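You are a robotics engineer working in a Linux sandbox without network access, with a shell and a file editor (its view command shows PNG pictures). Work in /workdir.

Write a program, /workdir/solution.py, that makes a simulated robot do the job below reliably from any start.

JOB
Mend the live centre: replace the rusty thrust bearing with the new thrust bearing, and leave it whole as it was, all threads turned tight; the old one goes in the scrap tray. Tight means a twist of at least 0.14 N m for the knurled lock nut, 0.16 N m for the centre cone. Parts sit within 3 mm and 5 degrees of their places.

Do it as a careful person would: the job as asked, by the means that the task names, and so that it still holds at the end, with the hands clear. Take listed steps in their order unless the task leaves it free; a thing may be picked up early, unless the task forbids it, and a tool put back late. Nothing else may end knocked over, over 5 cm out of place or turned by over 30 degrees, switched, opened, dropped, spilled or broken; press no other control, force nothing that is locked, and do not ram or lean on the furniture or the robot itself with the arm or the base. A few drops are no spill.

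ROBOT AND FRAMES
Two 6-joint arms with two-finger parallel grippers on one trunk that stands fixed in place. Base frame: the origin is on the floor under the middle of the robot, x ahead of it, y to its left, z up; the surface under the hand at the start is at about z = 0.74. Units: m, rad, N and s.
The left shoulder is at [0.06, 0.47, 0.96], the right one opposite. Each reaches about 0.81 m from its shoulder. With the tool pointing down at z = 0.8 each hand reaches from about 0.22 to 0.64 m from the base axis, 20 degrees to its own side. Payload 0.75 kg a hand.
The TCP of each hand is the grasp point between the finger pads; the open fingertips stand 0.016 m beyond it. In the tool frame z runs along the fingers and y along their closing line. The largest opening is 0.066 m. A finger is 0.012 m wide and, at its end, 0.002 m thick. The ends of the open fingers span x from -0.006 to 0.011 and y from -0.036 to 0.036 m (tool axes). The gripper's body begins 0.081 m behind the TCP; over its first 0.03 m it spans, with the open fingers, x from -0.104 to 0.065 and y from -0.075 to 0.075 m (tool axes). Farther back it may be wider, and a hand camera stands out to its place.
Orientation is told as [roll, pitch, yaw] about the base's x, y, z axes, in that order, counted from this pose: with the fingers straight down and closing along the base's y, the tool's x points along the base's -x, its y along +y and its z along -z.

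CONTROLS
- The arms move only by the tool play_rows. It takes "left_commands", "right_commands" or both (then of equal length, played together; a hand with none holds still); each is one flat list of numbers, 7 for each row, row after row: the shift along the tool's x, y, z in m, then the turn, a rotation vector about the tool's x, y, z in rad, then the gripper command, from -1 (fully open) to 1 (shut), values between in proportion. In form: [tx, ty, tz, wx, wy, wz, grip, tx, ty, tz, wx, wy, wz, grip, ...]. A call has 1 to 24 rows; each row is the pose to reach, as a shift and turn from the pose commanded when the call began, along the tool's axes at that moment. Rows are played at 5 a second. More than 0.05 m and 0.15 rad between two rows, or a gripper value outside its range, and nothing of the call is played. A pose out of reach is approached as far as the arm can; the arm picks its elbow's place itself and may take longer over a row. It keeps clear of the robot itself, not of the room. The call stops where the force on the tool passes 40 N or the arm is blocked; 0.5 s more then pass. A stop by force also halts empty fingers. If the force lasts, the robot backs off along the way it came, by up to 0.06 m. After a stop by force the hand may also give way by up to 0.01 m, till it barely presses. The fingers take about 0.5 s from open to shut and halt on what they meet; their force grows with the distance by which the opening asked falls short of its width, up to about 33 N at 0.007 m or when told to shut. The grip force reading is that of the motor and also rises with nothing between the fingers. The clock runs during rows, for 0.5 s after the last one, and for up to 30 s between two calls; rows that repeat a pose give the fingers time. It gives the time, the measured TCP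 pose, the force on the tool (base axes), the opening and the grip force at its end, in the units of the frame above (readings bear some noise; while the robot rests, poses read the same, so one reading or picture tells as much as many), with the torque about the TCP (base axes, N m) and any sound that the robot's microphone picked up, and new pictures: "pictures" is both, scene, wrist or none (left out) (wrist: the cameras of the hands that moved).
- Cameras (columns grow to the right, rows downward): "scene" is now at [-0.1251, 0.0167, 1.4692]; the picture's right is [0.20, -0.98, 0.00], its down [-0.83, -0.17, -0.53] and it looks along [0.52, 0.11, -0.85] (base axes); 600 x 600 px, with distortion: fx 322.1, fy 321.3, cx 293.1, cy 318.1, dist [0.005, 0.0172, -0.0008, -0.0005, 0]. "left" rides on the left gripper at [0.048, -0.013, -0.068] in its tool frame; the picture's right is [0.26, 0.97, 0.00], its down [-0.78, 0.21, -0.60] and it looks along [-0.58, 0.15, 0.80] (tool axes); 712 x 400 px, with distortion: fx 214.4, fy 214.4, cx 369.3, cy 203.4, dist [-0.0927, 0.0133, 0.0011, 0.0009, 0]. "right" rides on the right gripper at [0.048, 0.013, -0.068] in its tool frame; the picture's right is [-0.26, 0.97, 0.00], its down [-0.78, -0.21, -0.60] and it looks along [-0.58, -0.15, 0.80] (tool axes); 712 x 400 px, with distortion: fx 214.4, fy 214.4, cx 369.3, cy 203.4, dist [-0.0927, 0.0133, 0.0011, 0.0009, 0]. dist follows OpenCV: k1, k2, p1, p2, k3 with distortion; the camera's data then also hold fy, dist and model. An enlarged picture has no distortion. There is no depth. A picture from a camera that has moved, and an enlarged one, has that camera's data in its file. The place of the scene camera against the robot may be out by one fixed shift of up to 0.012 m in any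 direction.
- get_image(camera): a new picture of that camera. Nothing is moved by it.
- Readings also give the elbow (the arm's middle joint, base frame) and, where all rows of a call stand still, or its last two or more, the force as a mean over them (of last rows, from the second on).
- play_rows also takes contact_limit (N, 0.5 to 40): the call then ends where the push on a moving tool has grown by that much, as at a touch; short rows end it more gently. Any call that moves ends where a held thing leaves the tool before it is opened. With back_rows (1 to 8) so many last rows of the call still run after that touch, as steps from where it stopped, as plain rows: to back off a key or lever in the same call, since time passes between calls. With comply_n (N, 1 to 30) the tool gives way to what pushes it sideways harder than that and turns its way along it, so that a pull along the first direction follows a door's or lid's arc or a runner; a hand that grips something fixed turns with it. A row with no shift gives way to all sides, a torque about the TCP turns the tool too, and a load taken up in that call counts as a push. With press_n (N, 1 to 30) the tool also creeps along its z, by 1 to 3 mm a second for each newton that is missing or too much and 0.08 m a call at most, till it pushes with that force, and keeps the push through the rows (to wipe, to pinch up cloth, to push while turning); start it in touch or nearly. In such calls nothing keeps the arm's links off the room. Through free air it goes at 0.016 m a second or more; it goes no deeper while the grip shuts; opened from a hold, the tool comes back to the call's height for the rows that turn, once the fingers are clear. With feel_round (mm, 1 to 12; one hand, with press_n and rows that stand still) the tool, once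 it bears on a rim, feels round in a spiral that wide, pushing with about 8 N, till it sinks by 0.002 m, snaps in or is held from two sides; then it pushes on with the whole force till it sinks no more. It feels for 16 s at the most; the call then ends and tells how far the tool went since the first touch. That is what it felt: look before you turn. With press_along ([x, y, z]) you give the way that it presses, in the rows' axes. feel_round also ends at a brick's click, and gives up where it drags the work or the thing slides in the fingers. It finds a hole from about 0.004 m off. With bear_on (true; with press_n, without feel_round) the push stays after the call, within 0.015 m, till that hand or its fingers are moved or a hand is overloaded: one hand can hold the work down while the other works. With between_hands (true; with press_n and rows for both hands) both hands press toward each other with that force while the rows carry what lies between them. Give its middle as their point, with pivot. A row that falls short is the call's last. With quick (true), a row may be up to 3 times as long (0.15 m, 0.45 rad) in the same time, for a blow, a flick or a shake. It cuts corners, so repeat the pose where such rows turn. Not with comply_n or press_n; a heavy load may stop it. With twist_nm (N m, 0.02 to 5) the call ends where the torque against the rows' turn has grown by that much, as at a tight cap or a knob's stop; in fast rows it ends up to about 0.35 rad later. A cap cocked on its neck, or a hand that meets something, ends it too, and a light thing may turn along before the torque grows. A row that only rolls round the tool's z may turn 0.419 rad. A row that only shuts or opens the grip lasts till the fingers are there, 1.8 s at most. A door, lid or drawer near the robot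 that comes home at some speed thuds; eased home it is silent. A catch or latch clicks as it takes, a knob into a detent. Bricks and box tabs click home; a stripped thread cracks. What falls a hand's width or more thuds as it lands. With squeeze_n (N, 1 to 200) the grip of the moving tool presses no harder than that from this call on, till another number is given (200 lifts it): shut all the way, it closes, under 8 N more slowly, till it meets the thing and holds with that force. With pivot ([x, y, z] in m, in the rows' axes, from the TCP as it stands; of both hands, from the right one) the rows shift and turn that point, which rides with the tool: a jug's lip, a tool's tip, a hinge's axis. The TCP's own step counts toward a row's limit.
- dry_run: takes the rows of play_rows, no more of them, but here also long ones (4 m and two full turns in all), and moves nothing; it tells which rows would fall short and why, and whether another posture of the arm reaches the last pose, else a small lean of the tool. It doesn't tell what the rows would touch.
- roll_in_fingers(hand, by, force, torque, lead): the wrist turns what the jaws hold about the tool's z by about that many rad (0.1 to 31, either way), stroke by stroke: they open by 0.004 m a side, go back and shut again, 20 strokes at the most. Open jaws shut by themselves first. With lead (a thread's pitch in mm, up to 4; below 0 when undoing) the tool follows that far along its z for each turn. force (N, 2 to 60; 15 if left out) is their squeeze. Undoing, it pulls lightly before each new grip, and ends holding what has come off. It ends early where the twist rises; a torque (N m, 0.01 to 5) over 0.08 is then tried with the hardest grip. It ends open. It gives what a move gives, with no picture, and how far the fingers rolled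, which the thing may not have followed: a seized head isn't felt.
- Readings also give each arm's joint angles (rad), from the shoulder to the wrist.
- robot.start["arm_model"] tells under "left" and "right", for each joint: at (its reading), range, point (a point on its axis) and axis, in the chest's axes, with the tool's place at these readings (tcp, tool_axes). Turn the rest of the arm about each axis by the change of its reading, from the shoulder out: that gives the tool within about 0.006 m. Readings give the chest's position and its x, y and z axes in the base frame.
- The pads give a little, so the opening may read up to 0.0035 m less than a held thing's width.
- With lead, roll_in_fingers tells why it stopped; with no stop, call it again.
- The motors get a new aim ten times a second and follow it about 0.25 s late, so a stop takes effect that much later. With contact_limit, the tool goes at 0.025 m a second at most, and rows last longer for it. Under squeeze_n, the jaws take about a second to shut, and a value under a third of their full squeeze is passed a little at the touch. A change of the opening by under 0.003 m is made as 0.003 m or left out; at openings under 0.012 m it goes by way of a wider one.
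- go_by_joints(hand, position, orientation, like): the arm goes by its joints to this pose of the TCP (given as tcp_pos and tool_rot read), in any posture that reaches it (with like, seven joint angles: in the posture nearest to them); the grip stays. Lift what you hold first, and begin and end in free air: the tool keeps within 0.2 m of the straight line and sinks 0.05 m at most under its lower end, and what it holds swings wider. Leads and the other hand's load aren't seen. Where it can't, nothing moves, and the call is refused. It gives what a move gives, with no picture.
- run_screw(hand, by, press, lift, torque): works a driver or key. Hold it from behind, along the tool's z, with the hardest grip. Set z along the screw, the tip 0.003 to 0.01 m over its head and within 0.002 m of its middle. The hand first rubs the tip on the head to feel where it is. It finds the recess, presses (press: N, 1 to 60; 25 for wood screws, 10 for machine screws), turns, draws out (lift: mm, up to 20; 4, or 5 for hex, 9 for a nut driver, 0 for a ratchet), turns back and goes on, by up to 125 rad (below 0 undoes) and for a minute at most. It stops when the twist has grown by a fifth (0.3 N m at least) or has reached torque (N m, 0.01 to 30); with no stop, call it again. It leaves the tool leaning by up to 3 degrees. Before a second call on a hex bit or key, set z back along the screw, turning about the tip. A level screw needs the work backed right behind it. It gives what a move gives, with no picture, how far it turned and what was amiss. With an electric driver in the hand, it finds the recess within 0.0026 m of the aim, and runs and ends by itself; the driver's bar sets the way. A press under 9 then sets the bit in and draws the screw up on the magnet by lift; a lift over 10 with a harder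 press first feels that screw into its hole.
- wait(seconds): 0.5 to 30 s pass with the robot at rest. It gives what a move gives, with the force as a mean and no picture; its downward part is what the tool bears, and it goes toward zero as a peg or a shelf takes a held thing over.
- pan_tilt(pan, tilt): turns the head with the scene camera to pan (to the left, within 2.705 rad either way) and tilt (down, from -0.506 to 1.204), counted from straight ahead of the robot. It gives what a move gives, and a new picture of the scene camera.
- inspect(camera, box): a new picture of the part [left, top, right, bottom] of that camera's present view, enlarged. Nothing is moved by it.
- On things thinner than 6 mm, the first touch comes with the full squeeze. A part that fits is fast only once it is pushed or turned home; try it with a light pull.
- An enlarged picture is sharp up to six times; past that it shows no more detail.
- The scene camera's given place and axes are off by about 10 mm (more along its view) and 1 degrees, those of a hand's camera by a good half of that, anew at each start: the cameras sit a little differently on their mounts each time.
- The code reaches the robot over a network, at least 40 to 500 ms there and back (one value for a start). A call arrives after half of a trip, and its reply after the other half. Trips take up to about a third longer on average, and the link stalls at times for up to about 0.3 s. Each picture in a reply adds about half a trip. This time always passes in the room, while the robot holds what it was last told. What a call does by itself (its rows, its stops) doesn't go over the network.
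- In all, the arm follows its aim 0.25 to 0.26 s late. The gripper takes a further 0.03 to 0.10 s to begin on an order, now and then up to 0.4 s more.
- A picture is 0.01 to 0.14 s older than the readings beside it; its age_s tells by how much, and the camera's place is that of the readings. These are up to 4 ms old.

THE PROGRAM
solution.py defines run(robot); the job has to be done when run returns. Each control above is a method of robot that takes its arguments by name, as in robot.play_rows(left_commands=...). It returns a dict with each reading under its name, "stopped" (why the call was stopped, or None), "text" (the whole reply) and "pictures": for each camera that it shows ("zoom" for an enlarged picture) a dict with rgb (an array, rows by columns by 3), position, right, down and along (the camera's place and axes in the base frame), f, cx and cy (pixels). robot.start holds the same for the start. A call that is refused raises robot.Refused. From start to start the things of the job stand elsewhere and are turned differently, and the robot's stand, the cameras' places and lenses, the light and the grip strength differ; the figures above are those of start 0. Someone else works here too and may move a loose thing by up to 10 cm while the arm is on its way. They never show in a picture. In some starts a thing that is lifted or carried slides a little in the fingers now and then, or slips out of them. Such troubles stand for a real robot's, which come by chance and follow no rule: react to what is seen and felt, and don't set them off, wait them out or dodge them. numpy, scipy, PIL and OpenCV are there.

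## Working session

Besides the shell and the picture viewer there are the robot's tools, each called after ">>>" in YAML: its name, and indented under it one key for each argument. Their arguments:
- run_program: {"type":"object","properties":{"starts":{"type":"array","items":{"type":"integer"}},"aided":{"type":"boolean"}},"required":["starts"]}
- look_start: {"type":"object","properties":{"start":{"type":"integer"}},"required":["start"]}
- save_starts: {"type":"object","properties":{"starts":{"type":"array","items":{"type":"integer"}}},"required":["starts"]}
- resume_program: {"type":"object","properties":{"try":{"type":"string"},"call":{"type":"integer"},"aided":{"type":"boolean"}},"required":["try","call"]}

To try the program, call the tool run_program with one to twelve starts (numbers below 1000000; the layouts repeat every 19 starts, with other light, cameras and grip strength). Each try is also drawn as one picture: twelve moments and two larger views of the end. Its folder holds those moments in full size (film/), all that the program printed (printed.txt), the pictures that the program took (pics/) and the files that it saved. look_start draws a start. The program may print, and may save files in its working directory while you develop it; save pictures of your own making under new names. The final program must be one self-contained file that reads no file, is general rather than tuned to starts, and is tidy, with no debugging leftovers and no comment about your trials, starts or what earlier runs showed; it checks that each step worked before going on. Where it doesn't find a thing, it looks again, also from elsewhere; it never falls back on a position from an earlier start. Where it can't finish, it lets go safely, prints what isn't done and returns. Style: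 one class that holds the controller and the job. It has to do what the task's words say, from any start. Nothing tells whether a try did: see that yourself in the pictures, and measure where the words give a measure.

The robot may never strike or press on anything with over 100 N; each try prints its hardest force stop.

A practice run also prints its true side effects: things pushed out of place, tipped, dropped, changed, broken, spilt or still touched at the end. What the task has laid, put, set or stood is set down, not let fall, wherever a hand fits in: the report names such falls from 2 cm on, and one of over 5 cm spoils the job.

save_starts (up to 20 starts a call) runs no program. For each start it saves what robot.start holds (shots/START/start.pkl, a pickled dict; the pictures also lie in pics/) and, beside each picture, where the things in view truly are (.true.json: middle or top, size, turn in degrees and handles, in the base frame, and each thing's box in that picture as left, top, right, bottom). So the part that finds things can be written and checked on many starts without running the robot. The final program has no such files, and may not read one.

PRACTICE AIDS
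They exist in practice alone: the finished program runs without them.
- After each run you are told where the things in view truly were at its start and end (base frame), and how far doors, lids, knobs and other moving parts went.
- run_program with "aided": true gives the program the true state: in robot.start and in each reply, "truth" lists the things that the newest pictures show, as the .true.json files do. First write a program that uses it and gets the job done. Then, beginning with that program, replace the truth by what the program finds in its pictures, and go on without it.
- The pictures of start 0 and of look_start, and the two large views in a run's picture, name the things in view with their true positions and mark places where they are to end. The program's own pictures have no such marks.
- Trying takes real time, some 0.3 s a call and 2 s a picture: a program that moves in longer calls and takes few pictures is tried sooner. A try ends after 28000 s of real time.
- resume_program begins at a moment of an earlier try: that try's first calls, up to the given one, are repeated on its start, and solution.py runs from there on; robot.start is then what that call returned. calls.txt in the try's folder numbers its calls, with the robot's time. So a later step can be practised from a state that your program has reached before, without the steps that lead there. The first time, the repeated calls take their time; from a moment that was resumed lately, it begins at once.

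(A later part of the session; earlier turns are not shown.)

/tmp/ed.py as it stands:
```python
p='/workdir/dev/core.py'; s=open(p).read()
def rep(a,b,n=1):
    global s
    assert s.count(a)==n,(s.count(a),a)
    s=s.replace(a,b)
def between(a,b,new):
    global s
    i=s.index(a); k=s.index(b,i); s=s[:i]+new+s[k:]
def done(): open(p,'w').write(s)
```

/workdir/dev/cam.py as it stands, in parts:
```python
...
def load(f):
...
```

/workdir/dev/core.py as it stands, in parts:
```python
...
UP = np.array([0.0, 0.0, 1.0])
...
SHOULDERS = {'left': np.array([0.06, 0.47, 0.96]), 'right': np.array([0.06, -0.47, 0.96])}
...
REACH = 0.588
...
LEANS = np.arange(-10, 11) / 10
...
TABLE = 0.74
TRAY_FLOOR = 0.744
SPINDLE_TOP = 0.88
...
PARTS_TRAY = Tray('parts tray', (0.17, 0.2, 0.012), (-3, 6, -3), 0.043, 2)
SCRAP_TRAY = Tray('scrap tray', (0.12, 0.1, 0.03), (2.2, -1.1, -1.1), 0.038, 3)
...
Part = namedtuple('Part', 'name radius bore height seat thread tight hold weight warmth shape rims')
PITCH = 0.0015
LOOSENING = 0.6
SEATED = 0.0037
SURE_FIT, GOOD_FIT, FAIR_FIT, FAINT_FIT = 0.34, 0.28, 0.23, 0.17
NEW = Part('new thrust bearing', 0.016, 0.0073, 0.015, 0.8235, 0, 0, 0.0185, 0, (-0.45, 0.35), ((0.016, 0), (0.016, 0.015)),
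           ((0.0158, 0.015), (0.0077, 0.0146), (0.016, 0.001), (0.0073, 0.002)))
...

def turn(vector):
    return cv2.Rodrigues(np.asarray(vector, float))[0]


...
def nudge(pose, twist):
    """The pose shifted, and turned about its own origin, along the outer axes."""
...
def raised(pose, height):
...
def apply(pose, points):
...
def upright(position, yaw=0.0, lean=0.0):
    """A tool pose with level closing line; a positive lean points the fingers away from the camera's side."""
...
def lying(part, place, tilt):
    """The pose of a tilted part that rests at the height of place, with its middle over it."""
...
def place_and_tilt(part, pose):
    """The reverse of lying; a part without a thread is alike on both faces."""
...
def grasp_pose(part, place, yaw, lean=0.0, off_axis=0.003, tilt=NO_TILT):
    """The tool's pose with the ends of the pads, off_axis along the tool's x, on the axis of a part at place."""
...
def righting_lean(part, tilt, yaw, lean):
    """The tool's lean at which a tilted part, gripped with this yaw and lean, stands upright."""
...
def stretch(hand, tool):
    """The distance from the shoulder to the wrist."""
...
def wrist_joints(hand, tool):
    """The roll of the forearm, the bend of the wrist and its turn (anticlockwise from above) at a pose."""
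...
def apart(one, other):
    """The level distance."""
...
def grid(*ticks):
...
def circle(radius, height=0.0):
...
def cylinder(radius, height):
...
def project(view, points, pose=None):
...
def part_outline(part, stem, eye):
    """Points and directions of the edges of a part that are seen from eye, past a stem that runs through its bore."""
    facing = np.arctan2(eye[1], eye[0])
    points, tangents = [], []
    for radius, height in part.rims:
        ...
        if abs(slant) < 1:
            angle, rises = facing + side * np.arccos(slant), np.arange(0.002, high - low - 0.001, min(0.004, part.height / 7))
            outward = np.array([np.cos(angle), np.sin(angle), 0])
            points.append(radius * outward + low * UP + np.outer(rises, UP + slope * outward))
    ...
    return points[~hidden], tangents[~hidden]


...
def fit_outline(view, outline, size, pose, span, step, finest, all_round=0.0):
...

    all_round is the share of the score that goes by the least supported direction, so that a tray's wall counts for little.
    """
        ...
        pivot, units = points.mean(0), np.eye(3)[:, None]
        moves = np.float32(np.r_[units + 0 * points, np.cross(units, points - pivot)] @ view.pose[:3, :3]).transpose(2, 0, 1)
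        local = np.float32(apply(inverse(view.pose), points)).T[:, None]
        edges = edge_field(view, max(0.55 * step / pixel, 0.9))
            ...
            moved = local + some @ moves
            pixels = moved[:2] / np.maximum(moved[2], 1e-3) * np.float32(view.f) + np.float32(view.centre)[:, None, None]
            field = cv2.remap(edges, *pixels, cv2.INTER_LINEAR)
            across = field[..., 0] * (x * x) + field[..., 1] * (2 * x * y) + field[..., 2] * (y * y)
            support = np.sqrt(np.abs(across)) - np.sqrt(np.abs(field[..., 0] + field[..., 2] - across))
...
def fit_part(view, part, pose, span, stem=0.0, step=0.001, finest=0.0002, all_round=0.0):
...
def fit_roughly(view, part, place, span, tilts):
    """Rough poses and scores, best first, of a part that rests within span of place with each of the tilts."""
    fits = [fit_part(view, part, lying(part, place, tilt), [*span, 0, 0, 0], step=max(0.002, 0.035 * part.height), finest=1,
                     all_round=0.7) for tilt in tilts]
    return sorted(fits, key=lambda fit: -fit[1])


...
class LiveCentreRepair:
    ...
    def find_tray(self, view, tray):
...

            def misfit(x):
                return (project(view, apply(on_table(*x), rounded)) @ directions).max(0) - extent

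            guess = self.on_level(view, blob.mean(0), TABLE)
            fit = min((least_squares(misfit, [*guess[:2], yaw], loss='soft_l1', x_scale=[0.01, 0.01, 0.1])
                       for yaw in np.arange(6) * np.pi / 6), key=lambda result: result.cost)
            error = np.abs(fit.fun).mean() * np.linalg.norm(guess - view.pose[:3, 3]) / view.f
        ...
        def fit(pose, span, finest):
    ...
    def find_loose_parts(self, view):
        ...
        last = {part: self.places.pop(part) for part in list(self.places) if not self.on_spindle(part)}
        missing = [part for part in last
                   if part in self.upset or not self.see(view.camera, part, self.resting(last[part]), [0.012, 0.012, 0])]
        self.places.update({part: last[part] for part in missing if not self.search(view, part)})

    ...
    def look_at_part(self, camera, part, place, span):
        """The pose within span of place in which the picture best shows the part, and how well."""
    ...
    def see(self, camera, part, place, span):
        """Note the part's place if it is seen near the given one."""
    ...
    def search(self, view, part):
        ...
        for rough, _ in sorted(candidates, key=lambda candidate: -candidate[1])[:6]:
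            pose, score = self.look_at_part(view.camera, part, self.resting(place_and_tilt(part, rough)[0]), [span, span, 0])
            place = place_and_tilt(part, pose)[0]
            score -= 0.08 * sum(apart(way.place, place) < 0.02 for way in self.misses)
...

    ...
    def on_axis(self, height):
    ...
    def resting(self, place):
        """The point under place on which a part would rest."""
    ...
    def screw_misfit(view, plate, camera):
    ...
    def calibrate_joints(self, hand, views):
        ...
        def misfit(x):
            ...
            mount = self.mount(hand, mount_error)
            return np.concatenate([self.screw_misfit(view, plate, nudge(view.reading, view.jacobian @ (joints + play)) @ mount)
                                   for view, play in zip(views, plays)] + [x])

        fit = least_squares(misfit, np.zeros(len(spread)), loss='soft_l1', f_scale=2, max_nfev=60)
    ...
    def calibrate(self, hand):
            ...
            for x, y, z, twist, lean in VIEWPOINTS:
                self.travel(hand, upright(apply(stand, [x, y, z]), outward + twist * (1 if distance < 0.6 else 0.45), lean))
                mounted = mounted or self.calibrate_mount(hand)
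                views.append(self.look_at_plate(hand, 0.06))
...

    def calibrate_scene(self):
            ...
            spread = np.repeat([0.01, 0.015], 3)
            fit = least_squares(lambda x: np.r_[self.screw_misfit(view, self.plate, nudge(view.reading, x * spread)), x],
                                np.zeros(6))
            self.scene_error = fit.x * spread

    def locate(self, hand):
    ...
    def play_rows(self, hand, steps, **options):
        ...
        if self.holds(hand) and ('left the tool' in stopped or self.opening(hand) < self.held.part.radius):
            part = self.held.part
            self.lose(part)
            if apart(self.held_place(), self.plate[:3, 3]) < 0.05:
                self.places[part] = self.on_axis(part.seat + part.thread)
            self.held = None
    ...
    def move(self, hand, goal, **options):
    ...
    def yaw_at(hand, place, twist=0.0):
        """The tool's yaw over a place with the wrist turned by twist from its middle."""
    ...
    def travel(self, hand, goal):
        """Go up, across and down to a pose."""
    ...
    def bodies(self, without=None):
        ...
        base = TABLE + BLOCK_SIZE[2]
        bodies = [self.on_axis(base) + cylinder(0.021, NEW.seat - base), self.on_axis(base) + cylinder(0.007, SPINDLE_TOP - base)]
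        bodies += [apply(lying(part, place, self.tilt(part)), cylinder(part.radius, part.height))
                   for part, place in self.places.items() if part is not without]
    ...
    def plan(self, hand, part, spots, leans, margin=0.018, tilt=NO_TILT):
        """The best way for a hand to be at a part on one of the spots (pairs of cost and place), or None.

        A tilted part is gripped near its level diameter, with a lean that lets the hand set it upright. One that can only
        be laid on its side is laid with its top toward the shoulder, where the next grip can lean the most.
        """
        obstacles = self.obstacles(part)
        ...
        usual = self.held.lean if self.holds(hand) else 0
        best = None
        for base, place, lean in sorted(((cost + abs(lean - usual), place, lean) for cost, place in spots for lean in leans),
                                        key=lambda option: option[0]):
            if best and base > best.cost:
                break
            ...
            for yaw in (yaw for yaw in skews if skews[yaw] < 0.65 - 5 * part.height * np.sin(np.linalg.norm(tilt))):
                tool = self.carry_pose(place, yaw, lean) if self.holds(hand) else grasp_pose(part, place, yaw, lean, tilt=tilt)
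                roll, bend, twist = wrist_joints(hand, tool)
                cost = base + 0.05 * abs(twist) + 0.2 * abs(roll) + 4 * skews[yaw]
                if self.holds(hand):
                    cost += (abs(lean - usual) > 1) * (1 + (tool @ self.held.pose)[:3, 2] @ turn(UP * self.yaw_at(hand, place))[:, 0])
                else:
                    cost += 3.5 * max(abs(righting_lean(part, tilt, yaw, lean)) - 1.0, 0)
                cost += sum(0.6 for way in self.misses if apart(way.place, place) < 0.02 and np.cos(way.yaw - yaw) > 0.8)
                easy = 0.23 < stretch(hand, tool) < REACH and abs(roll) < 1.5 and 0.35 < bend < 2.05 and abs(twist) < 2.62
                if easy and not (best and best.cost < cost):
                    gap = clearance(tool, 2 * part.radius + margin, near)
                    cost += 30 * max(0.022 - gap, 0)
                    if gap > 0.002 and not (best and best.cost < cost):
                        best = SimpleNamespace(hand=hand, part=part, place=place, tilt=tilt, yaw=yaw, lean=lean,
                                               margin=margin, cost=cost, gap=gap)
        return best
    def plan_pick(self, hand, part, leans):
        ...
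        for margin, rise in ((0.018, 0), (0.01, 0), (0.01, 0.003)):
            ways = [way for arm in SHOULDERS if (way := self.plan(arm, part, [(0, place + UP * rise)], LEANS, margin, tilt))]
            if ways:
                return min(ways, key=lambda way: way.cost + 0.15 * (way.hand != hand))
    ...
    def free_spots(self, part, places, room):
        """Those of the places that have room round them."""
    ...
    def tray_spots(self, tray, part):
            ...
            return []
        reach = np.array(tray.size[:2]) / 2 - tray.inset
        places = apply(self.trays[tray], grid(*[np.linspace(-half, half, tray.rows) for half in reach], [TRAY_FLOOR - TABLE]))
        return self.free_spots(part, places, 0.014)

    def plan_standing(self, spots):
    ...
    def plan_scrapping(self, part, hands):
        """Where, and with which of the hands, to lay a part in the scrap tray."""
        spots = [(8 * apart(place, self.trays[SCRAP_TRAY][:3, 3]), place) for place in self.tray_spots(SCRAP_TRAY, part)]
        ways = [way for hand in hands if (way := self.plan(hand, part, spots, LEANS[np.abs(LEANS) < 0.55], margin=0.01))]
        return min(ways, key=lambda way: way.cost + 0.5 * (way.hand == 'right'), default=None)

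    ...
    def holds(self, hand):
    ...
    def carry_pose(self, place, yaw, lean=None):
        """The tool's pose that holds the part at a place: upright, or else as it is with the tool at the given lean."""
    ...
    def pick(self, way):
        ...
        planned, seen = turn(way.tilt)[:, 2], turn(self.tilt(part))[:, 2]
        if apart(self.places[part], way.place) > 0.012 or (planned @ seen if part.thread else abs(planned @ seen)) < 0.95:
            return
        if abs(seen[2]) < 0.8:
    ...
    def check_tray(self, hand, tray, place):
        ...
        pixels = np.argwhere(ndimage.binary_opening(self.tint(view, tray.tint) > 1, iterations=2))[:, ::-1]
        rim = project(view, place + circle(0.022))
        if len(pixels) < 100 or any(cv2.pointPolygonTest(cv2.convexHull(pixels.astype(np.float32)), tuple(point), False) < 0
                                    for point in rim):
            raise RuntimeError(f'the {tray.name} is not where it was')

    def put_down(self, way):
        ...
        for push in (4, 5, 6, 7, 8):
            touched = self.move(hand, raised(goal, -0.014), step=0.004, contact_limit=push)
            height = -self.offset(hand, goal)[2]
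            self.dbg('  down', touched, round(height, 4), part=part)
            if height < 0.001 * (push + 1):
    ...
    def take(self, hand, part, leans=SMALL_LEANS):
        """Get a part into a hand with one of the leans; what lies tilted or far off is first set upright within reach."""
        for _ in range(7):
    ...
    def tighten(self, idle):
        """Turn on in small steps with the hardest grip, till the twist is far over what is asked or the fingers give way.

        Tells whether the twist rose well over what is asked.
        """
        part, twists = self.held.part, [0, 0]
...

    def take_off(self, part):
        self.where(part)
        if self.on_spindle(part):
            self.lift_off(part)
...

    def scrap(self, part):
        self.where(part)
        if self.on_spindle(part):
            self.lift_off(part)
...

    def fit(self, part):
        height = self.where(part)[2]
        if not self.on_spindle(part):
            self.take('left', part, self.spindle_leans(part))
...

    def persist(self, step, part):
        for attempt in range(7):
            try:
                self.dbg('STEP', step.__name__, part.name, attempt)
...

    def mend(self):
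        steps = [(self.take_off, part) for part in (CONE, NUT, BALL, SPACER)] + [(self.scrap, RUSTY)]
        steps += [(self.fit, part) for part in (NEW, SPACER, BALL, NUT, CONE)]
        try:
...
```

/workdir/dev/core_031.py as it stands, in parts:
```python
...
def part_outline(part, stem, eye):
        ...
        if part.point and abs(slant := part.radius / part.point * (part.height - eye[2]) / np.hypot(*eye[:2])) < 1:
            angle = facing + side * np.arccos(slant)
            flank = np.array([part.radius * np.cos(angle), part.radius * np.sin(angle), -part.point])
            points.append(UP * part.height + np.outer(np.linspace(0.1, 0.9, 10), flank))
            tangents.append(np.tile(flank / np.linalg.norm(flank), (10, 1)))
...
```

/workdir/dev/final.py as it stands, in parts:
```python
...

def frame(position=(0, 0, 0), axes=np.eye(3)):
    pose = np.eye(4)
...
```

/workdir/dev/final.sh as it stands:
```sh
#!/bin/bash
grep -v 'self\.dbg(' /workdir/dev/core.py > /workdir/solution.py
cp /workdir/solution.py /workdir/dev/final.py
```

```bash
cd /workdir; cat > /tmp/e2.py <<'E'
exec(open('/tmp/ed.py').read())
between("NEW = Part('new thrust bearing'", "\n\ndef turn(vector):", '''NEW = Part('new thrust bearing', radius=0.016, bore=0.0073, height=0.015, seat=0.8235, thread=0, tight=0,
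           hold=0.0185, weight=0, warmth=(-0.45, 0.35), shape=((0.016, 0), (0.016, 0.015)),
           rims=((0.0158, 0.015), (0.0077, 0.0146), (0.016, 0.001), (0.0073, 0.002)))
RUSTY = NEW._replace(name='rusty thrust bearing', warmth=(0.35, 3))
SPACER = Part('brass spacer', radius=0.0115, bore=0.0073, height=0.014, seat=0.8385, thread=0, tight=0,
              hold=0.0195, weight=0, warmth=(0.3, 3), shape=((0.0115, 0), (0.0115, 0.014)),
              rims=((0.0115, 0.0136), (0.0076, 0.0138), (0.0115, 0.001), (0.0073, 0.002)))
BALL = Part('sealed ball bearing', radius=0.016, bore=0.0073, height=0.011, seat=0.8525, thread=0, tight=0,
            hold=0.018, weight=0, warmth=(-3, -0.3), shape=((0.016, 0), (0.016, 0.011)),
            rims=((0.0159, 0.0107), (0.014, 0.0106), (0.0099, 0.011), (0.0077, 0.0106), (0.016, 0.0005),
                  (0.0074, 0.0014)))
NUT = Part('knurled lock nut', radius=0.0132, bore=0.0054, height=0.015, seat=0.8635, thread=0.009, tight=0.14,
           hold=0.0195, weight=0, warmth=(-0.45, 0.45),
           shape=((0.0099, 0), (0.0099, 0.004), (0.014, 0.0041), (0.014, 0.015)),
           rims=((0.0132, 0.015), (0.0054, 0.0142), (0.0137, 0.004), (0.0058, 0.001), (0.0097, 0)))
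CONE = Part('centre cone', radius=0.0209, bore=0, height=0.104, seat=0.813, thread=0.005, tight=0.16,
            hold=0.036, weight=5, warmth=(-0.6, 0.6), shape=((0.0209, 0), (0.0209, 0.072), (0, 0.104)),
            rims=((0.0207, 0.0004), (0.0207, 0.0415), (0.0209, 0.0718), (0.0172, 0)))
''')
rep('''PITCH = 0.0015
LOOSENING = 0.6
SEATED = 0.0037
SURE_FIT, GOOD_FIT, FAIR_FIT, FAINT_FIT = 0.34, 0.28, 0.23, 0.17
''','')
rep('''            rims=((0.0207, 0.0004), (0.0207, 0.0415), (0.0209, 0.0718), (0.0172, 0)))
''','''            rims=((0.0207, 0.0004), (0.0207, 0.0415), (0.0209, 0.0718), (0.0172, 0)))
PITCH = 0.0015
LOOSENING_TWIST = 0.6
SEAT_TOLERANCE = 0.0037
# Scores of an outline against a picture's edges.
SURE_FIT, GOOD_FIT, FAIR_FIT, FAINT_FIT = 0.34, 0.28, 0.23, 0.17
''')
import re
s=re.sub(r'\bLOOSENING\b','LOOSENING_TWIST',s); s=re.sub(r'\bSEATED\b','SEAT_TOLERANCE',s)
rep('''            angle, rises = facing + side * np.arccos(slant), np.arange(0.002, high - low - 0.001, min(0.004, part.height / 7))
''','''            angle = facing + side * np.arccos(slant)
            rises = np.arange(0.002, high - low - 0.001, min(0.004, part.height / 7))
''')
rep("all_round is the share of the score that goes by the least supported direction, so that a tray's wall counts for little.",
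    "all_round is the share of the score that goes by the least supported direction, so that a wall counts for little.")
rep('''        moves = np.float32(np.r_[units + 0 * points, np.cross(units, points - pivot)] @ view.pose[:3, :3]).transpose(2, 0, 1)
''','''        moves = np.r_[units + 0 * points, np.cross(units, points - pivot)] @ view.pose[:3, :3]
        moves = np.float32(moves).transpose(2, 0, 1)
''')
rep('''            pixels = moved[:2] / np.maximum(moved[2], 1e-3) * np.float32(view.f) + np.float32(view.centre)[:, None, None]
''','''            pixels = moved[:2] / np.maximum(moved[2], 1e-3) * np.float32(view.f)
            pixels += np.float32(view.centre)[:, None, None]
''')
rep('''    fits = [fit_part(view, part, lying(part, place, tilt), [*span, 0, 0, 0], step=max(0.002, 0.035 * part.height), finest=1,
                     all_round=0.7) for tilt in tilts]
''','''    step = max(0.002, 0.035 * part.height)
    fits = [fit_part(view, part, lying(part, place, tilt), [*span, 0, 0, 0], step=step, finest=1, all_round=0.7)
            for tilt in tilts]
''')
rep('''        missing = [part for part in last
                   if part in self.upset or not self.see(view.camera, part, self.resting(last[part]), [0.012, 0.012, 0])]
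''','''        missing = [part for part, place in last.items()
                   if part in self.upset or not self.see(view.camera, part, self.resting(place), [0.012, 0.012, 0])]
''')
rep('''            pose, score = self.look_at_part(view.camera, part, self.resting(place_and_tilt(part, rough)[0]), [span, span, 0])
''','''            guess = self.resting(place_and_tilt(part, rough)[0])
            pose, score = self.look_at_part(view.camera, part, guess, [span, span, 0])
''')
rep('''            return np.concatenate([self.screw_misfit(view, plate, nudge(view.reading, view.jacobian @ (joints + play)) @ mount)
                                   for view, play in zip(views, plays)] + [x])
''','''            tools = [nudge(view.reading, view.jacobian @ (joints + play)) for view, play in zip(views, plays)]
            return np.concatenate([self.screw_misfit(view, plate, tool @ mount) for view, tool in zip(views, tools)]
                                  + [x])
''')
rep('''                self.travel(hand, upright(apply(stand, [x, y, z]), outward + twist * (1 if distance < 0.6 else 0.45), lean))
''','''                yaw = outward + twist * (1 if distance < 0.6 else 0.45)
                self.travel(hand, upright(apply(stand, [x, y, z]), yaw, lean))
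''')
rep('''            fit = least_squares(lambda x: np.r_[self.screw_misfit(view, self.plate, nudge(view.reading, x * spread)), x],
                                np.zeros(6))
            self.scene_error = fit.x * spread
''','''
            def misfit(x):
                return np.r_[self.screw_misfit(view, self.plate, nudge(view.reading, x * spread)), x]

            self.scene_error = least_squares(misfit, np.zeros(6)).x * spread
''')
rep('''        bodies = [self.on_axis(base) + cylinder(0.021, NEW.seat - base), self.on_axis(base) + cylinder(0.007, SPINDLE_TOP - base)]
''','''        bodies = [self.on_axis(base) + cylinder(radius, top - base)
                  for radius, top in ((0.021, NEW.seat), (0.007, SPINDLE_TOP))]
''')
rep('''        A tilted part is gripped near its level diameter, with a lean that lets the hand set it upright. One that can only
        be laid on its side is laid with its top toward the shoulder, where the next grip can lean the most.
''','''        A tilted part is gripped near its level diameter, with a lean that lets the hand set it upright. One that can
        only be laid on its side is laid with its top toward the shoulder, where the next grip can lean the most.
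''')
rep('''        best = None
        for base, place, lean in sorted(((cost + abs(lean - usual), place, lean) for cost, place in spots for lean in leans),
                                        key=lambda option: option[0]):
''','''        options = [(cost + abs(lean - usual), place, lean) for cost, place in spots for lean in leans]
        best = None
        for base, place, lean in sorted(options, key=lambda option: option[0]):
''')
rep('''                tool = self.carry_pose(place, yaw, lean) if self.holds(hand) else grasp_pose(part, place, yaw, lean, tilt=tilt)
                roll, bend, twist = wrist_joints(hand, tool)
                cost = base + 0.05 * abs(twist) + 0.2 * abs(roll) + 4 * skews[yaw]
                if self.holds(hand):
                    cost += (abs(lean - usual) > 1) * (1 + (tool @ self.held.pose)[:3, 2] @ turn(UP * self.yaw_at(hand, place))[:, 0])
                else:
                    cost += 3.5 * max(abs(righting_lean(part, tilt, yaw, lean)) - 1.0, 0)
                cost += sum(0.6 for way in self.misses if apart(way.place, place) < 0.02 and np.cos(way.yaw - yaw) > 0.8)
                easy = 0.23 < stretch(hand, tool) < REACH and abs(roll) < 1.5 and 0.35 < bend < 2.05 and abs(twist) < 2.62
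                if easy and not (best and best.cost < cost):
''','''                if self.holds(hand):
                    tool, outward = self.carry_pose(place, yaw, lean), turn(UP * self.yaw_at(hand, place))[:, 0]
                    cost = base + (abs(lean - usual) > 1) * (1 + (tool @ self.held.pose)[:3, 2] @ outward)
                else:
                    tool = grasp_pose(part, place, yaw, lean, tilt=tilt)
                    cost = base + 3.5 * max(abs(righting_lean(part, tilt, yaw, lean)) - 1.0, 0)
                roll, bend, twist = wrist_joints(hand, tool)
                cost += 0.05 * abs(twist) + 0.2 * abs(roll) + 4 * skews[yaw]
                cost += 0.6 * sum(apart(way.place, place) < 0.02 and np.cos(way.yaw - yaw) > 0.8 for way in self.misses)
                easy = abs(roll) < 1.5 and 0.35 < bend < 2.05 and abs(twist) < 2.62
                if easy and 0.23 < stretch(hand, tool) < REACH and not (best and best.cost < cost):
''')
rep('''            ways = [way for arm in SHOULDERS if (way := self.plan(arm, part, [(0, place + UP * rise)], LEANS, margin, tilt))]
''','''            spots = [(0, place + UP * rise)]
            ways = [way for arm in SHOULDERS if (way := self.plan(arm, part, spots, LEANS, margin, tilt))]
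''')
rep('''        reach = np.array(tray.size[:2]) / 2 - tray.inset
        places = apply(self.trays[tray], grid(*[np.linspace(-half, half, tray.rows) for half in reach], [TRAY_FLOOR - TABLE]))
        return self.free_spots(part, places, 0.014)
''','''        ticks = [np.linspace(-half, half, tray.rows) for half in np.array(tray.size[:2]) / 2 - tray.inset]
        return self.free_spots(part, apply(self.trays[tray], grid(*ticks, [TRAY_FLOOR - TABLE])), 0.014)
''')
rep('''        part = self.held.part
        spots = [((-1 if part is CONE else 0.5) * place[:2].sum(), place) for place in self.tray_spots(PARTS_TRAY, part)]
''','''        part = self.held.part
        slope = -1 if part is CONE else 0.5
        spots = [(slope * place[:2].sum(), place) for place in self.tray_spots(PARTS_TRAY, part)]
''')
rep('''        spots = [(8 * apart(place, self.trays[SCRAP_TRAY][:3, 3]), place) for place in self.tray_spots(SCRAP_TRAY, part)]
        ways = [way for hand in hands if (way := self.plan(hand, part, spots, LEANS[np.abs(LEANS) < 0.55], margin=0.01))]
''','''        middle, leans = self.trays[SCRAP_TRAY][:3, 3], LEANS[np.abs(LEANS) < 0.55]
        spots = [(8 * apart(place, middle), place) for place in self.tray_spots(SCRAP_TRAY, part)]
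        ways = [way for hand in hands if (way := self.plan(hand, part, spots, leans, margin=0.01))]
''')
rep('''        if apart(self.places[part], way.place) > 0.012 or (planned @ seen if part.thread else abs(planned @ seen)) < 0.95:
''','''        likeness = planned @ seen if part.thread else abs(planned @ seen)
        if apart(self.places[part], way.place) > 0.012 or likeness < 0.95:
''')
rep('''        rim = project(view, place + circle(0.022))
        if len(pixels) < 100 or any(cv2.pointPolygonTest(cv2.convexHull(pixels.astype(np.float32)), tuple(point), False) < 0
                                    for point in rim):
            raise RuntimeError(f'the {tray.name} is not where it was')
''','''        if len(pixels) >= 100:
            hull, rim = cv2.convexHull(pixels.astype(np.float32)), project(view, place + circle(0.022))
            if all(cv2.pointPolygonTest(hull, tuple(point), False) >= 0 for point in rim):
                return
        raise RuntimeError(f'the {tray.name} is not where it was')
''')
rep('"""Get a part into a hand with one of the leans; what lies tilted or far off is first set upright within reach."""',
    '"""Get a part into a hand with one of the leans; what lies tilted or far off is first set upright in reach."""')
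rep('''        """Turn on in small steps with the hardest grip, till the twist is far over what is asked or the fingers give way.

        Tells whether the twist rose well over what is asked.
        """''','''        """Turn on in small steps with the hardest grip, till the twist is ample or the fingers begin to give way.

        Tells whether the twist, less the idle one of the wrist, rose well over what is asked.
        """''')
rep('''            touched = self.move(hand, raised(goal, -0.014), step=0.004, contact_limit=push)''','''            self.move(hand, raised(goal, -0.014), step=0.004, contact_limit=push)''')
rep("self.dbg('  down', touched, round","self.dbg('  down', round")
rep('''    def take_off(self, part):
''','''    def take_off(self, part):
        """Take a part off the spindle and put it by."""
''')
rep('''    def scrap(self, part):
''','''    def scrap(self, part):
        """Take a part off the spindle and lay it in the scrap tray."""
''')
rep('''    def fit(self, part):
''','''    def fit(self, part):
        """Put a part on the spindle, screw it tight if it has a thread, and see that it is on its seat."""
''')
rep('''    def persist(self, step, part):
''','''    def persist(self, step, part):
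        """Do a step; after trouble, look round and do it again."""
''')
rep('''    def mend(self):
''','''    def mend(self):
        """The whole job: strip the spindle down to the rusty bearing, build it up again and take the hands away."""
''')
done()
E
python3 /tmp/e2.py; awk 'length($0)>120 && !/self\.dbg\(/ {print NR": "$0}' dev/core.py; dev/final.sh; python3 -c "import ast;ast.parse(open('/workdir/solution.py').read())"; sed -n 62,96p solution.py
```

```text
PARTS_TRAY = Tray('parts tray', (0.17, 0.2, 0.012), (-3, 6, -3), 0.043, 2)
SCRAP_TRAY = Tray('scrap tray', (0.12, 0.1, 0.03), (2.2, -1.1, -1.1), 0.038, 3)
PLATE_TINT = (-7, 0, 7)

# Turned parts. seat: height of the underside when fitted; thread: how far it screws down; tight: the twist asked for;
# hold: height of the TCP over the underside; warmth: range of log(red / blue); shape: radius and height of the corners
# of its outside, from the bottom up; rims: those of the edges that show.
Part = namedtuple('Part', 'name radius bore height seat thread tight hold weight warmth shape rims')
NEW = Part('new thrust bearing', radius=0.016, bore=0.0073, height=0.015, seat=0.8235, thread=0, tight=0,
           hold=0.0185, weight=0, warmth=(-0.45, 0.35), shape=((0.016, 0), (0.016, 0.015)),
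           rims=((0.0158, 0.015), (0.0077, 0.0146), (0.016, 0.001), (0.0073, 0.002)))
RUSTY = NEW._replace(name='rusty thrust bearing', warmth=(0.35, 3))
SPACER = Part('brass spacer', radius=0.0115, bore=0.0073, height=0.014, seat=0.8385, thread=0, tight=0,
              hold=0.0195, weight=0, warmth=(0.3, 3), shape=((0.0115, 0), (0.0115, 0.014)),
              rims=((0.0115, 0.0136), (0.0076, 0.0138), (0.0115, 0.001), (0.0073, 0.002)))
BALL = Part('sealed ball bearing', radius=0.016, bore=0.0073, height=0.011, seat=0.8525, thread=0, tight=0,
            hold=0.018, weight=0, warmth=(-3, -0.3), shape=((0.016, 0), (0.016, 0.011)),
            rims=((0.0159, 0.0107), (0.014, 0.0106), (0.0099, 0.011), (0.0077, 0.0106), (0.016, 0.0005),
                  (0.0074, 0.0014)))
NUT = Part('knurled lock nut', radius=0.0132, bore=0.0054, height=0.015, seat=0.8635, thread=0.009, tight=0.14,
           hold=0.0195, weight=0, warmth=(-0.45, 0.45),
           shape=((0.0099, 0), (0.0099, 0.004), (0.014, 0.0041), (0.014, 0.015)),
           rims=((0.0132, 0.015), (0.0054, 0.0142), (0.0137, 0.004), (0.0058, 0.001), (0.0097, 0)))
CONE = Part('centre cone', radius=0.0209, bore=0, height=0.104, seat=0.813, thread=0.005, tight=0.16,
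            hold=0.036, weight=5, warmth=(-0.6, 0.6), shape=((0.0209, 0), (0.0209, 0.072), (0, 0.104)),
            rims=((0.0207, 0.0004), (0.0207, 0.0415), (0.0209, 0.0718), (0.0172, 0)))
PITCH = 0.0015
LOOSENING_TWIST = 0.6
SEAT_TOLERANCE = 0.0037
# Scores of an outline against a picture's edges.
SURE_FIT, GOOD_FIT, FAIR_FIT, FAINT_FIT = 0.34, 0.28, 0.23, 0.17


def turn(vector):
    return cv2.Rodrigues(np.asarray(vector, float))[0]
```

>>> run_program:
  starts: [100,101,102,103,104,105,106,107,108,109,110,111]
  aided: false

```text
start 100: the program ran to its end; ended at 1167 s after 627 calls; force stops 0; side effects: none; picture: runs/035_start100/film.png
truly, at the start (base frame, m): thrust bearing middle [0.267, 0.001, 0.747], turned 56.0 degrees; centre cone middle [0.33, 0.18, 0.865], turned -90.0 degrees; scrap tray top [0.41, -0.09, 0.744], turned -90.0 degrees; green parts tray middle [0.33, 0.405, 0.746], turned -90.0 degrees; scrap tray middle [0.41, -0.09, 0.755], turned -90.0 degrees; leaflet middle [0.603, 0.24, 0.873], turned -97.0 degrees
truly, at the end (base frame, m): thrust bearing middle [0.33, 0.18, 0.831], turned 169.0 degrees; centre cone middle [0.33, 0.18, 0.865], turned -29.0 degrees; rusty thrust bearing middle [0.407, -0.1, 0.751], turned 116.0 degrees; scrap tray top [0.41, -0.09, 0.744], turned -90.0 degrees; green parts tray middle [0.33, 0.405, 0.746], turned -90.0 degrees
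Trouble: the brass spacer is not where it was.

start 101: the program ran to its end; ended at 956 s after 674 calls; force stops 0; side effects: none; picture: runs/035_start101/film.png
truly, at the start (base frame, m): thrust bearing middle [0.375, 0.024, 0.747], turned -145.0 degrees; centre cone middle [0.48, 0.13, 0.865], turned -90.0 degrees; scrap tray top [0.54, -0.005, 0.744], turned -68.0 degrees; scrap tray middle [0.54, -0.005, 0.755], turned -68.0 degrees
truly, at the end (base frame, m): thrust bearing middle [0.48, 0.13, 0.831], turned -123.0 degrees; centre cone middle [0.48, 0.13, 0.865], turned 26.0 degrees; rusty thrust bearing middle [0.542, -0.006, 0.751], turned -88.0 degrees; scrap tray top [0.54, -0.005, 0.744], turned -68.0 degrees; green parts tray middle [0.481, 0.355, 0.746], turned -90.0 degrees
Trouble: the rusty thrust bearing slipped out of the fingers.

start 102: the program ran to its end; ended at 899 s after 592 calls; force stops 0; side effects: none; picture: runs/035_start102/film.png
truly, at the start (base frame, m): thrust bearing middle [0.324, -0.084, 0.747], turned 8.0 degrees; centre cone middle [0.38, 0.13, 0.865], turned -90.0 degrees; scrap tray top [0.46, -0.14, 0.744], turned -90.0 degrees; scrap tray middle [0.46, -0.14, 0.755], turned -90.0 degrees; green parts tray middle [0.38, 0.355, 0.746], turned -90.0 degrees
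truly, at the end (base frame, m): thrust bearing middle [0.38, 0.13, 0.831], turned 28.0 degrees; centre cone middle [0.38, 0.13, 0.865], turned 1.0 degrees; rusty thrust bearing middle [0.461, -0.138, 0.751], turned 151.0 degrees; scrap tray top [0.46, -0.14, 0.744], turned -90.0 degrees; green parts tray middle [0.381, 0.355, 0.746], turned -90.0 degrees

start 103: the program ran to its end; ended at 1153 s after 670 calls; force stops 0; side effects: none; picture: runs/035_start103/film.png
truly, at the start (base frame, m): thrust bearing middle [0.397, -0.098, 0.747], turned 93.0 degrees; centre cone middle [0.43, 0.13, 0.865], turned -90.0 degrees; scrap tray top [0.51, -0.14, 0.744], turned -90.0 degrees; scrap tray middle [0.51, -0.14, 0.755], turned -90.0 degrees
truly, at the end (base frame, m): centre cone middle [0.43, 0.13, 0.865], turned 21.0 degrees; rusty thrust bearing middle [0.512, -0.141, 0.751], turned 114.0 degrees; scrap tray top [0.51, -0.14, 0.744], turned -90.0 degrees; green parts tray middle [0.43, 0.355, 0.746], turned -90.0 degrees
Trouble: the rusty thrust bearing slipped out of the fingers.

start 104: the program ran to its end; ended at 1076 s after 648 calls; force stops 0; side effects: none; picture: runs/035_start104/film.png
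truly, at the start (base frame, m): thrust bearing middle [0.322, -0.042, 0.747], turned 42.0 degrees; centre cone middle [0.33, 0.18, 0.865], turned -90.0 degrees; scrap tray top [0.41, -0.09, 0.744], turned -90.0 degrees; scrap tray middle [0.41, -0.09, 0.755], turned -90.0 degrees; green parts tray middle [0.33, 0.405, 0.746], turned -90.0 degrees; leaflet middle [0.627, 0.101, 0.873], turned -76.0 degrees
truly, at the end (base frame, m): thrust bearing middle [0.33, 0.18, 0.831], turned -4.0 degrees; centre cone middle [0.33, 0.18, 0.865], turned 1.0 degrees; rusty thrust bearing middle [0.411, -0.098, 0.751], turned 10.0 degrees; scrap tray top [0.41, -0.09, 0.744], turned -90.0 degrees; green parts tray middle [0.33, 0.405, 0.746], turned -90.0 degrees

start 105: the program ran to its end; ended at 1366 s after 797 calls; force stops 0; side effects: none; picture: runs/035_start105/film.png
truly, at the start (base frame, m): thrust bearing middle [0.597, -0.028, 0.747], turned -42.0 degrees; centre cone middle [0.48, 0.08, 0.865], turned -90.0 degrees; scrap tray top [0.448, -0.077, 0.744], turned -58.0 degrees; scrap tray middle [0.448, -0.077, 0.755], turned -58.0 degrees
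truly, at the end (base frame, m): centre cone middle [0.48, 0.08, 0.865], turned -176.0 degrees; rusty thrust bearing middle [0.45, -0.074, 0.751], turned -130.0 degrees; scrap tray top [0.449, -0.077, 0.744], turned -58.0 degrees; green parts tray middle [0.481, 0.305, 0.746], turned -90.0 degrees
Trouble: the new thrust bearing is not where it was.

start 106: the program ran to its end; ended at 1013 s after 630 calls; force stops 0; side effects: none; picture: runs/035_start106/film.png
truly, at the start (base frame, m): thrust bearing middle [0.483, 0.02, 0.747], turned -93.0 degrees; centre cone middle [0.48, 0.18, 0.865], turned -90.0 degrees; scrap tray top [0.56, -0.09, 0.744], turned -90.0 degrees; scrap tray middle [0.56, -0.09, 0.755], turned -90.0 degrees; green parts tray middle [0.48, 0.405, 0.746], turned -90.0 degrees
truly, at the end (base frame, m): thrust bearing middle [0.48, 0.18, 0.831], turned -81.0 degrees; centre cone middle [0.48, 0.18, 0.865], turned -73.0 degrees; rusty thrust bearing middle [0.56, -0.082, 0.751], turned -159.0 degrees; scrap tray top [0.56, -0.09, 0.744], turned -90.0 degrees; green parts tray middle [0.48, 0.405, 0.746], turned -90.0 degrees

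start 107: the program ran to its end; ended at 1093 s after 657 calls; force stops 0; side effects: none; picture: runs/035_start107/film.png
truly, at the start (base frame, m): thrust bearing middle [0.356, 0.005, 0.747], turned -160.0 degrees; centre cone middle [0.38, 0.18, 0.865], turned -90.0 degrees; scrap tray top [0.46, -0.09, 0.744], turned -90.0 degrees; scrap tray middle [0.46, -0.09, 0.755], turned -90.0 degrees; green parts tray middle [0.38, 0.405, 0.746], turned -90.0 degrees
truly, at the end (base frame, m): thrust bearing middle [0.38, 0.18, 0.831], turned -143.0 degrees; centre cone middle [0.38, 0.18, 0.865], turned 9.0 degrees; rusty thrust bearing middle [0.46, -0.096, 0.751], turned -176.0 degrees; scrap tray top [0.46, -0.09, 0.744], turned -90.0 degrees; green parts tray middle [0.381, 0.405, 0.746], turned -90.0 degrees
Trouble: the sealed ball bearing is not where it was.

start 108: the program ran to its end; ended at 1047 s after 662 calls; force stops 0; side effects: none; picture: runs/035_start108/film.png
truly, at the start (base frame, m): thrust bearing middle [0.337, 0.014, 0.747], turned 38.0 degrees; centre cone middle [0.33, 0.13, 0.865], turned -90.0 degrees; scrap tray top [0.41, -0.14, 0.744], turned -90.0 degrees; scrap tray middle [0.41, -0.14, 0.755], turned -90.0 degrees; leaflet middle [0.598, 0.162, 0.873], turned -94.0 degrees; green parts tray middle [0.33, 0.355, 0.746], turned -90.0 degrees
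truly, at the end (base frame, m): thrust bearing middle [0.33, 0.13, 0.831], turned 53.0 degrees; centre cone middle [0.33, 0.13, 0.865], turned 13.0 degrees; rusty thrust bearing middle [0.41, -0.142, 0.751], turned -167.0 degrees; scrap tray top [0.41, -0.14, 0.744], turned -90.0 degrees; green parts tray middle [0.33, 0.355, 0.746], turned -90.0 degrees; scrap tray middle [0.41, -0.14, 0.755], turned -90.0 degrees
Trouble: the new thrust bearing slipped out of the fingers.

start 109: the program ran to its end; ended at 912 s after 612 calls; force stops 0; side effects: none; picture: runs/035_start109/film.png
truly, at the start (base frame, m): thrust bearing middle [0.335, 0.042, 0.747], turned -30.0 degrees; centre cone middle [0.33, 0.18, 0.865], turned -90.0 degrees; scrap tray top [0.41, -0.09, 0.744], turned -90.0 degrees; scrap tray middle [0.41, -0.09, 0.755], turned -90.0 degrees; leaflet middle [0.572, 0.223, 0.873], turned -89.0 degrees; green parts tray middle [0.33, 0.405, 0.746], turned -90.0 degrees
truly, at the end (base frame, m): thrust bearing middle [0.33, 0.18, 0.831], turned -16.0 degrees; centre cone middle [0.33, 0.18, 0.865], turned 3.0 degrees; rusty thrust bearing middle [0.412, -0.088, 0.751], turned -167.0 degrees; scrap tray top [0.41, -0.09, 0.744], turned -90.0 degrees; green parts tray middle [0.33, 0.405, 0.746], turned -90.0 degrees

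start 110: the program ran to its end; ended at 1057 s after 676 calls; force stops 0; side effects: none; picture: runs/035_start110/film.png
truly, at the start (base frame, m): thrust bearing middle [0.276, -0.078, 0.747], turned 112.0 degrees; centre cone middle [0.33, 0.18, 0.865], turned -90.0 degrees; scrap tray top [0.41, -0.09, 0.744], turned -90.0 degrees; scrap tray middle [0.41, -0.09, 0.755], turned -90.0 degrees; green parts tray middle [0.33, 0.405, 0.746], turned -90.0 degrees; leaflet middle [0.627, 0.177, 0.873], turned -86.0 degrees
truly, at the end (base frame, m): thrust bearing middle [0.33, 0.18, 0.831], turned 132.0 degrees; centre cone middle [0.33, 0.18, 0.865], turned -4.0 degrees; rusty thrust bearing middle [0.411, -0.093, 0.751], turned 145.0 degrees; scrap tray top [0.41, -0.09, 0.744], turned -90.0 degrees; green parts tray middle [0.33, 0.405, 0.746], turned -90.0 degrees
Trouble: the sealed ball bearing slipped out of the fingers.

start 111: the program ran to its end; ended at 984 s after 551 calls; force stops 0; side effects: none; picture: runs/035_start111/film.png
truly, at the start (base frame, m): thrust bearing middle [0.331, 0.101, 0.747], turned 45.0 degrees; centre cone middle [0.43, 0.18, 0.865], turned -90.0 degrees; scrap tray top [0.476, 0.018, 0.744], turned 5.0 degrees; scrap tray middle [0.476, 0.018, 0.755], turned 5.0 degrees; green parts tray middle [0.43, 0.405, 0.746], turned -90.0 degrees
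truly, at the end (base frame, m): thrust bearing middle [0.43, 0.18, 0.831], turned 21.0 degrees; centre cone middle [0.43, 0.18, 0.865], turned 20.0 degrees; rusty thrust bearing middle [0.474, 0.022, 0.751], turned -130.0 degrees; scrap tray top [0.476, 0.018, 0.744], turned 6.0 degrees; green parts tray middle [0.431, 0.405, 0.746], turned -90.0 degrees
```

```bash
cd /workdir; cmp solution.py dev/final.py && echo same; ls runs/035_start103 runs/035_start103/film; ls runs/035_start103/pics | wc -l; for s in $(seq 100 111); do echo "$s: $(tr '\n' ' ' < runs/035_start$s/printed.txt)"; done; tail -5 runs/035_start103/calls.txt | cut -c1-220
```

```text
same
runs/035_start103:
calls.txt
film
film.png
pics
printed.txt
solution.py

runs/035_start103/film:
00_0s.png
01_31s.png
02_83s.png
03_121s.png
04_178s.png
05_280s.png
06_388s.png
07_597s.png
08_698s.png
09_822s.png
10_1013s.png
11_1153s.png
418
100: Trouble: the brass spacer is not where it was. 
101: Trouble: the rusty thrust bearing slipped out of the fingers. 
102: 
103: Trouble: the rusty thrust bearing slipped out of the fingers. 
104: 
105: Trouble: the new thrust bearing is not where it was. 
106: 
107: Trouble: the sealed ball bearing is not where it was. 
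108: Trouble: the new thrust bearing slipped out of the fingers. 
109: 
110: Trouble: the sealed ball bearing slipped out of the fingers. 
111: 
666 1146.4 s play_rows
667 1147.8 s play_rows
668 1148.0 s inspect
669 1148.5 s inspect
670 1153.3 s play_rows
```

View /workdir/runs/035_start103/film.png

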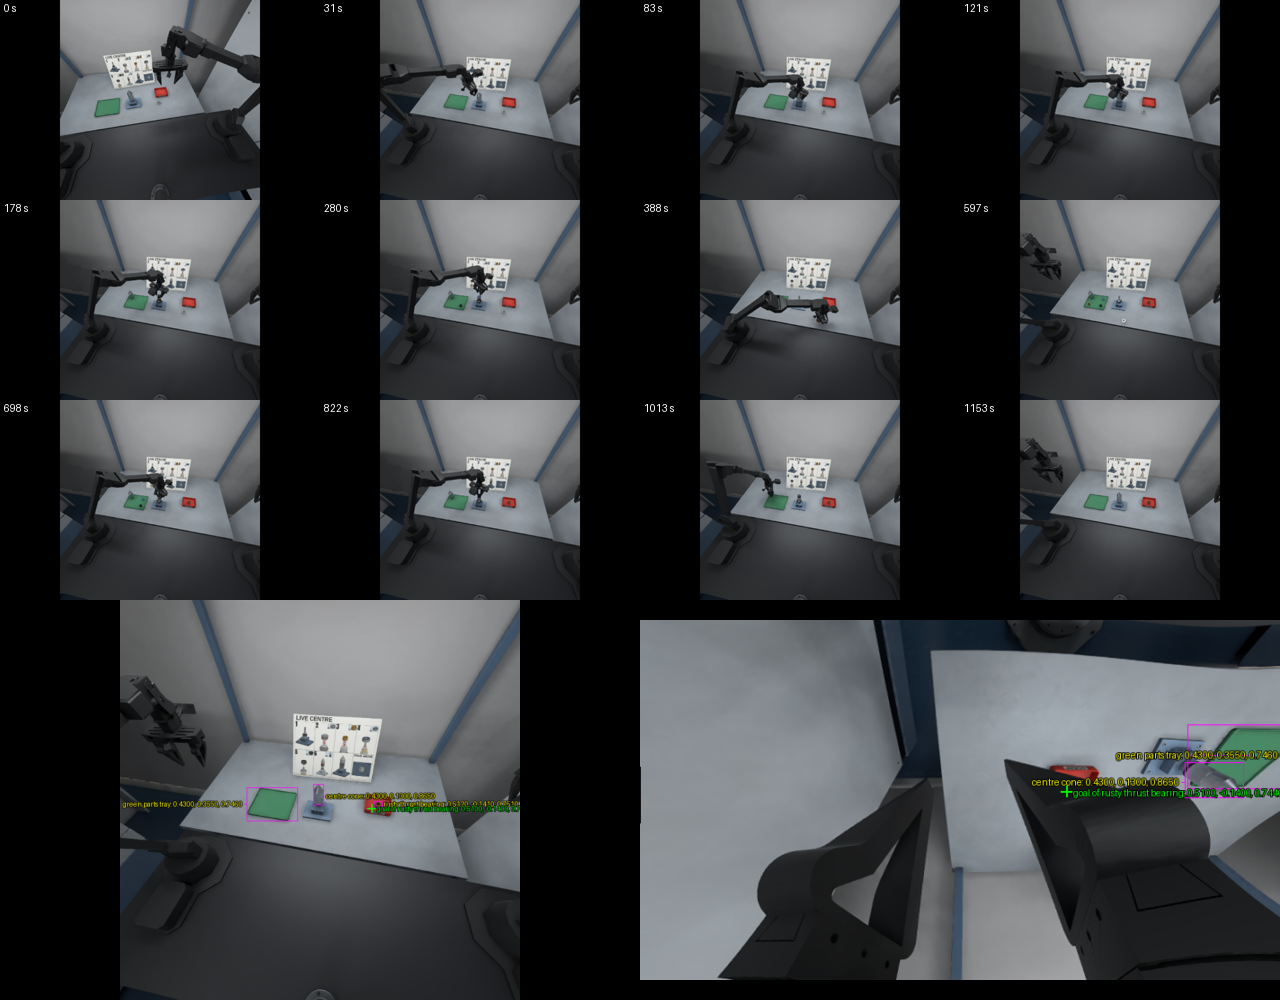

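```bash
cd /workdir; ls runs/035_start103/pics | tail -8; cat "runs/035_start103/pics/$(ls runs/035_start103/pics | grep json | tail -1)" | tr -d '\n ' | cut -c1-700; echo; cat > dev/verify.py <<'E'
import sys,glob,json,os,numpy as np,cv2
run=sys.argv[1]
AX={}
tiles=[];ends=[]
for d in sorted(glob.glob(f'/workdir/runs/{run}_start*'),key=lambda d:int(d.split('start')[-1])):
    s=d.split('start')[-1]
    J=[(f,json.load(open(f))) for f in sorted(glob.glob(d+'/pics/*zoom*.json'),key=lambda f:int(os.path.basename(f).split('_')[0]))]
    P=np.array([j['position'] for f,j in J])
    last=P[-1]
    far=[i for i in range(len(J)) if np.linalg.norm((P[i]-last)[:2])>0.135 and P[i][2]<1.2]
    i=far[-1]
    while np.linalg.norm((P[i]-last)[:2])>0.10 or P[i][2]>1.2: i-=1
    def tile(f,size=(320,240)):
        im=cv2.imread(f); k=min(size[0]/im.shape[1],size[1]/im.shape[0]); im=cv2.resize(im,None,fx=k,fy=k,interpolation=cv2.INTER_AREA)
        o=np.zeros((size[1],size[0],3),np.uint8); o[:im.shape[0],:im.shape[1]]=im[:size[1],:size[0]]
        cv2.putText(o,s,(4,16),0,0.55,(0,255,255),2); return o
    tiles.append(tile(J[i][0][:-5]+'.png'))
    im=cv2.imread(sorted(glob.glob(d+'/film/*.png'))[-1])[180:400,120:480]; cv2.imwrite('/tmp/_e.png',cv2.resize(im,None,fx=2,fy=2)); ends.append(tile('/tmp/_e.png',(400,245)))
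def sheet(T,n):
    T=T+[T[0]*0]*(-len(T)%n); return np.vstack([np.hstack(T[i:i+n]) for i in range(0,len(T),n)])
cv2.imwrite(f'/tmp/{run}_stack.png',sheet(tiles,4)); cv2.imwrite(f'/tmp/{run}_ends.png',sheet(ends,3))
E
python3 dev/verify.py 035
```

```text
698_zoom.json
698_zoom.png
699_zoom.json
699_zoom.png
727_zoom.json
727_zoom.png
728_zoom.json
728_zoom.png
{"position":[0.388,0.1531,1.0171],"right":[0.4424,0.8967,0.0155],"down":[0.7187,-0.3648,0.5919],"along":[0.5364,-0.2507,-0.8059],"f":414.3,"cx":359.2,"cy":295.6,"age_s":0.041}
```

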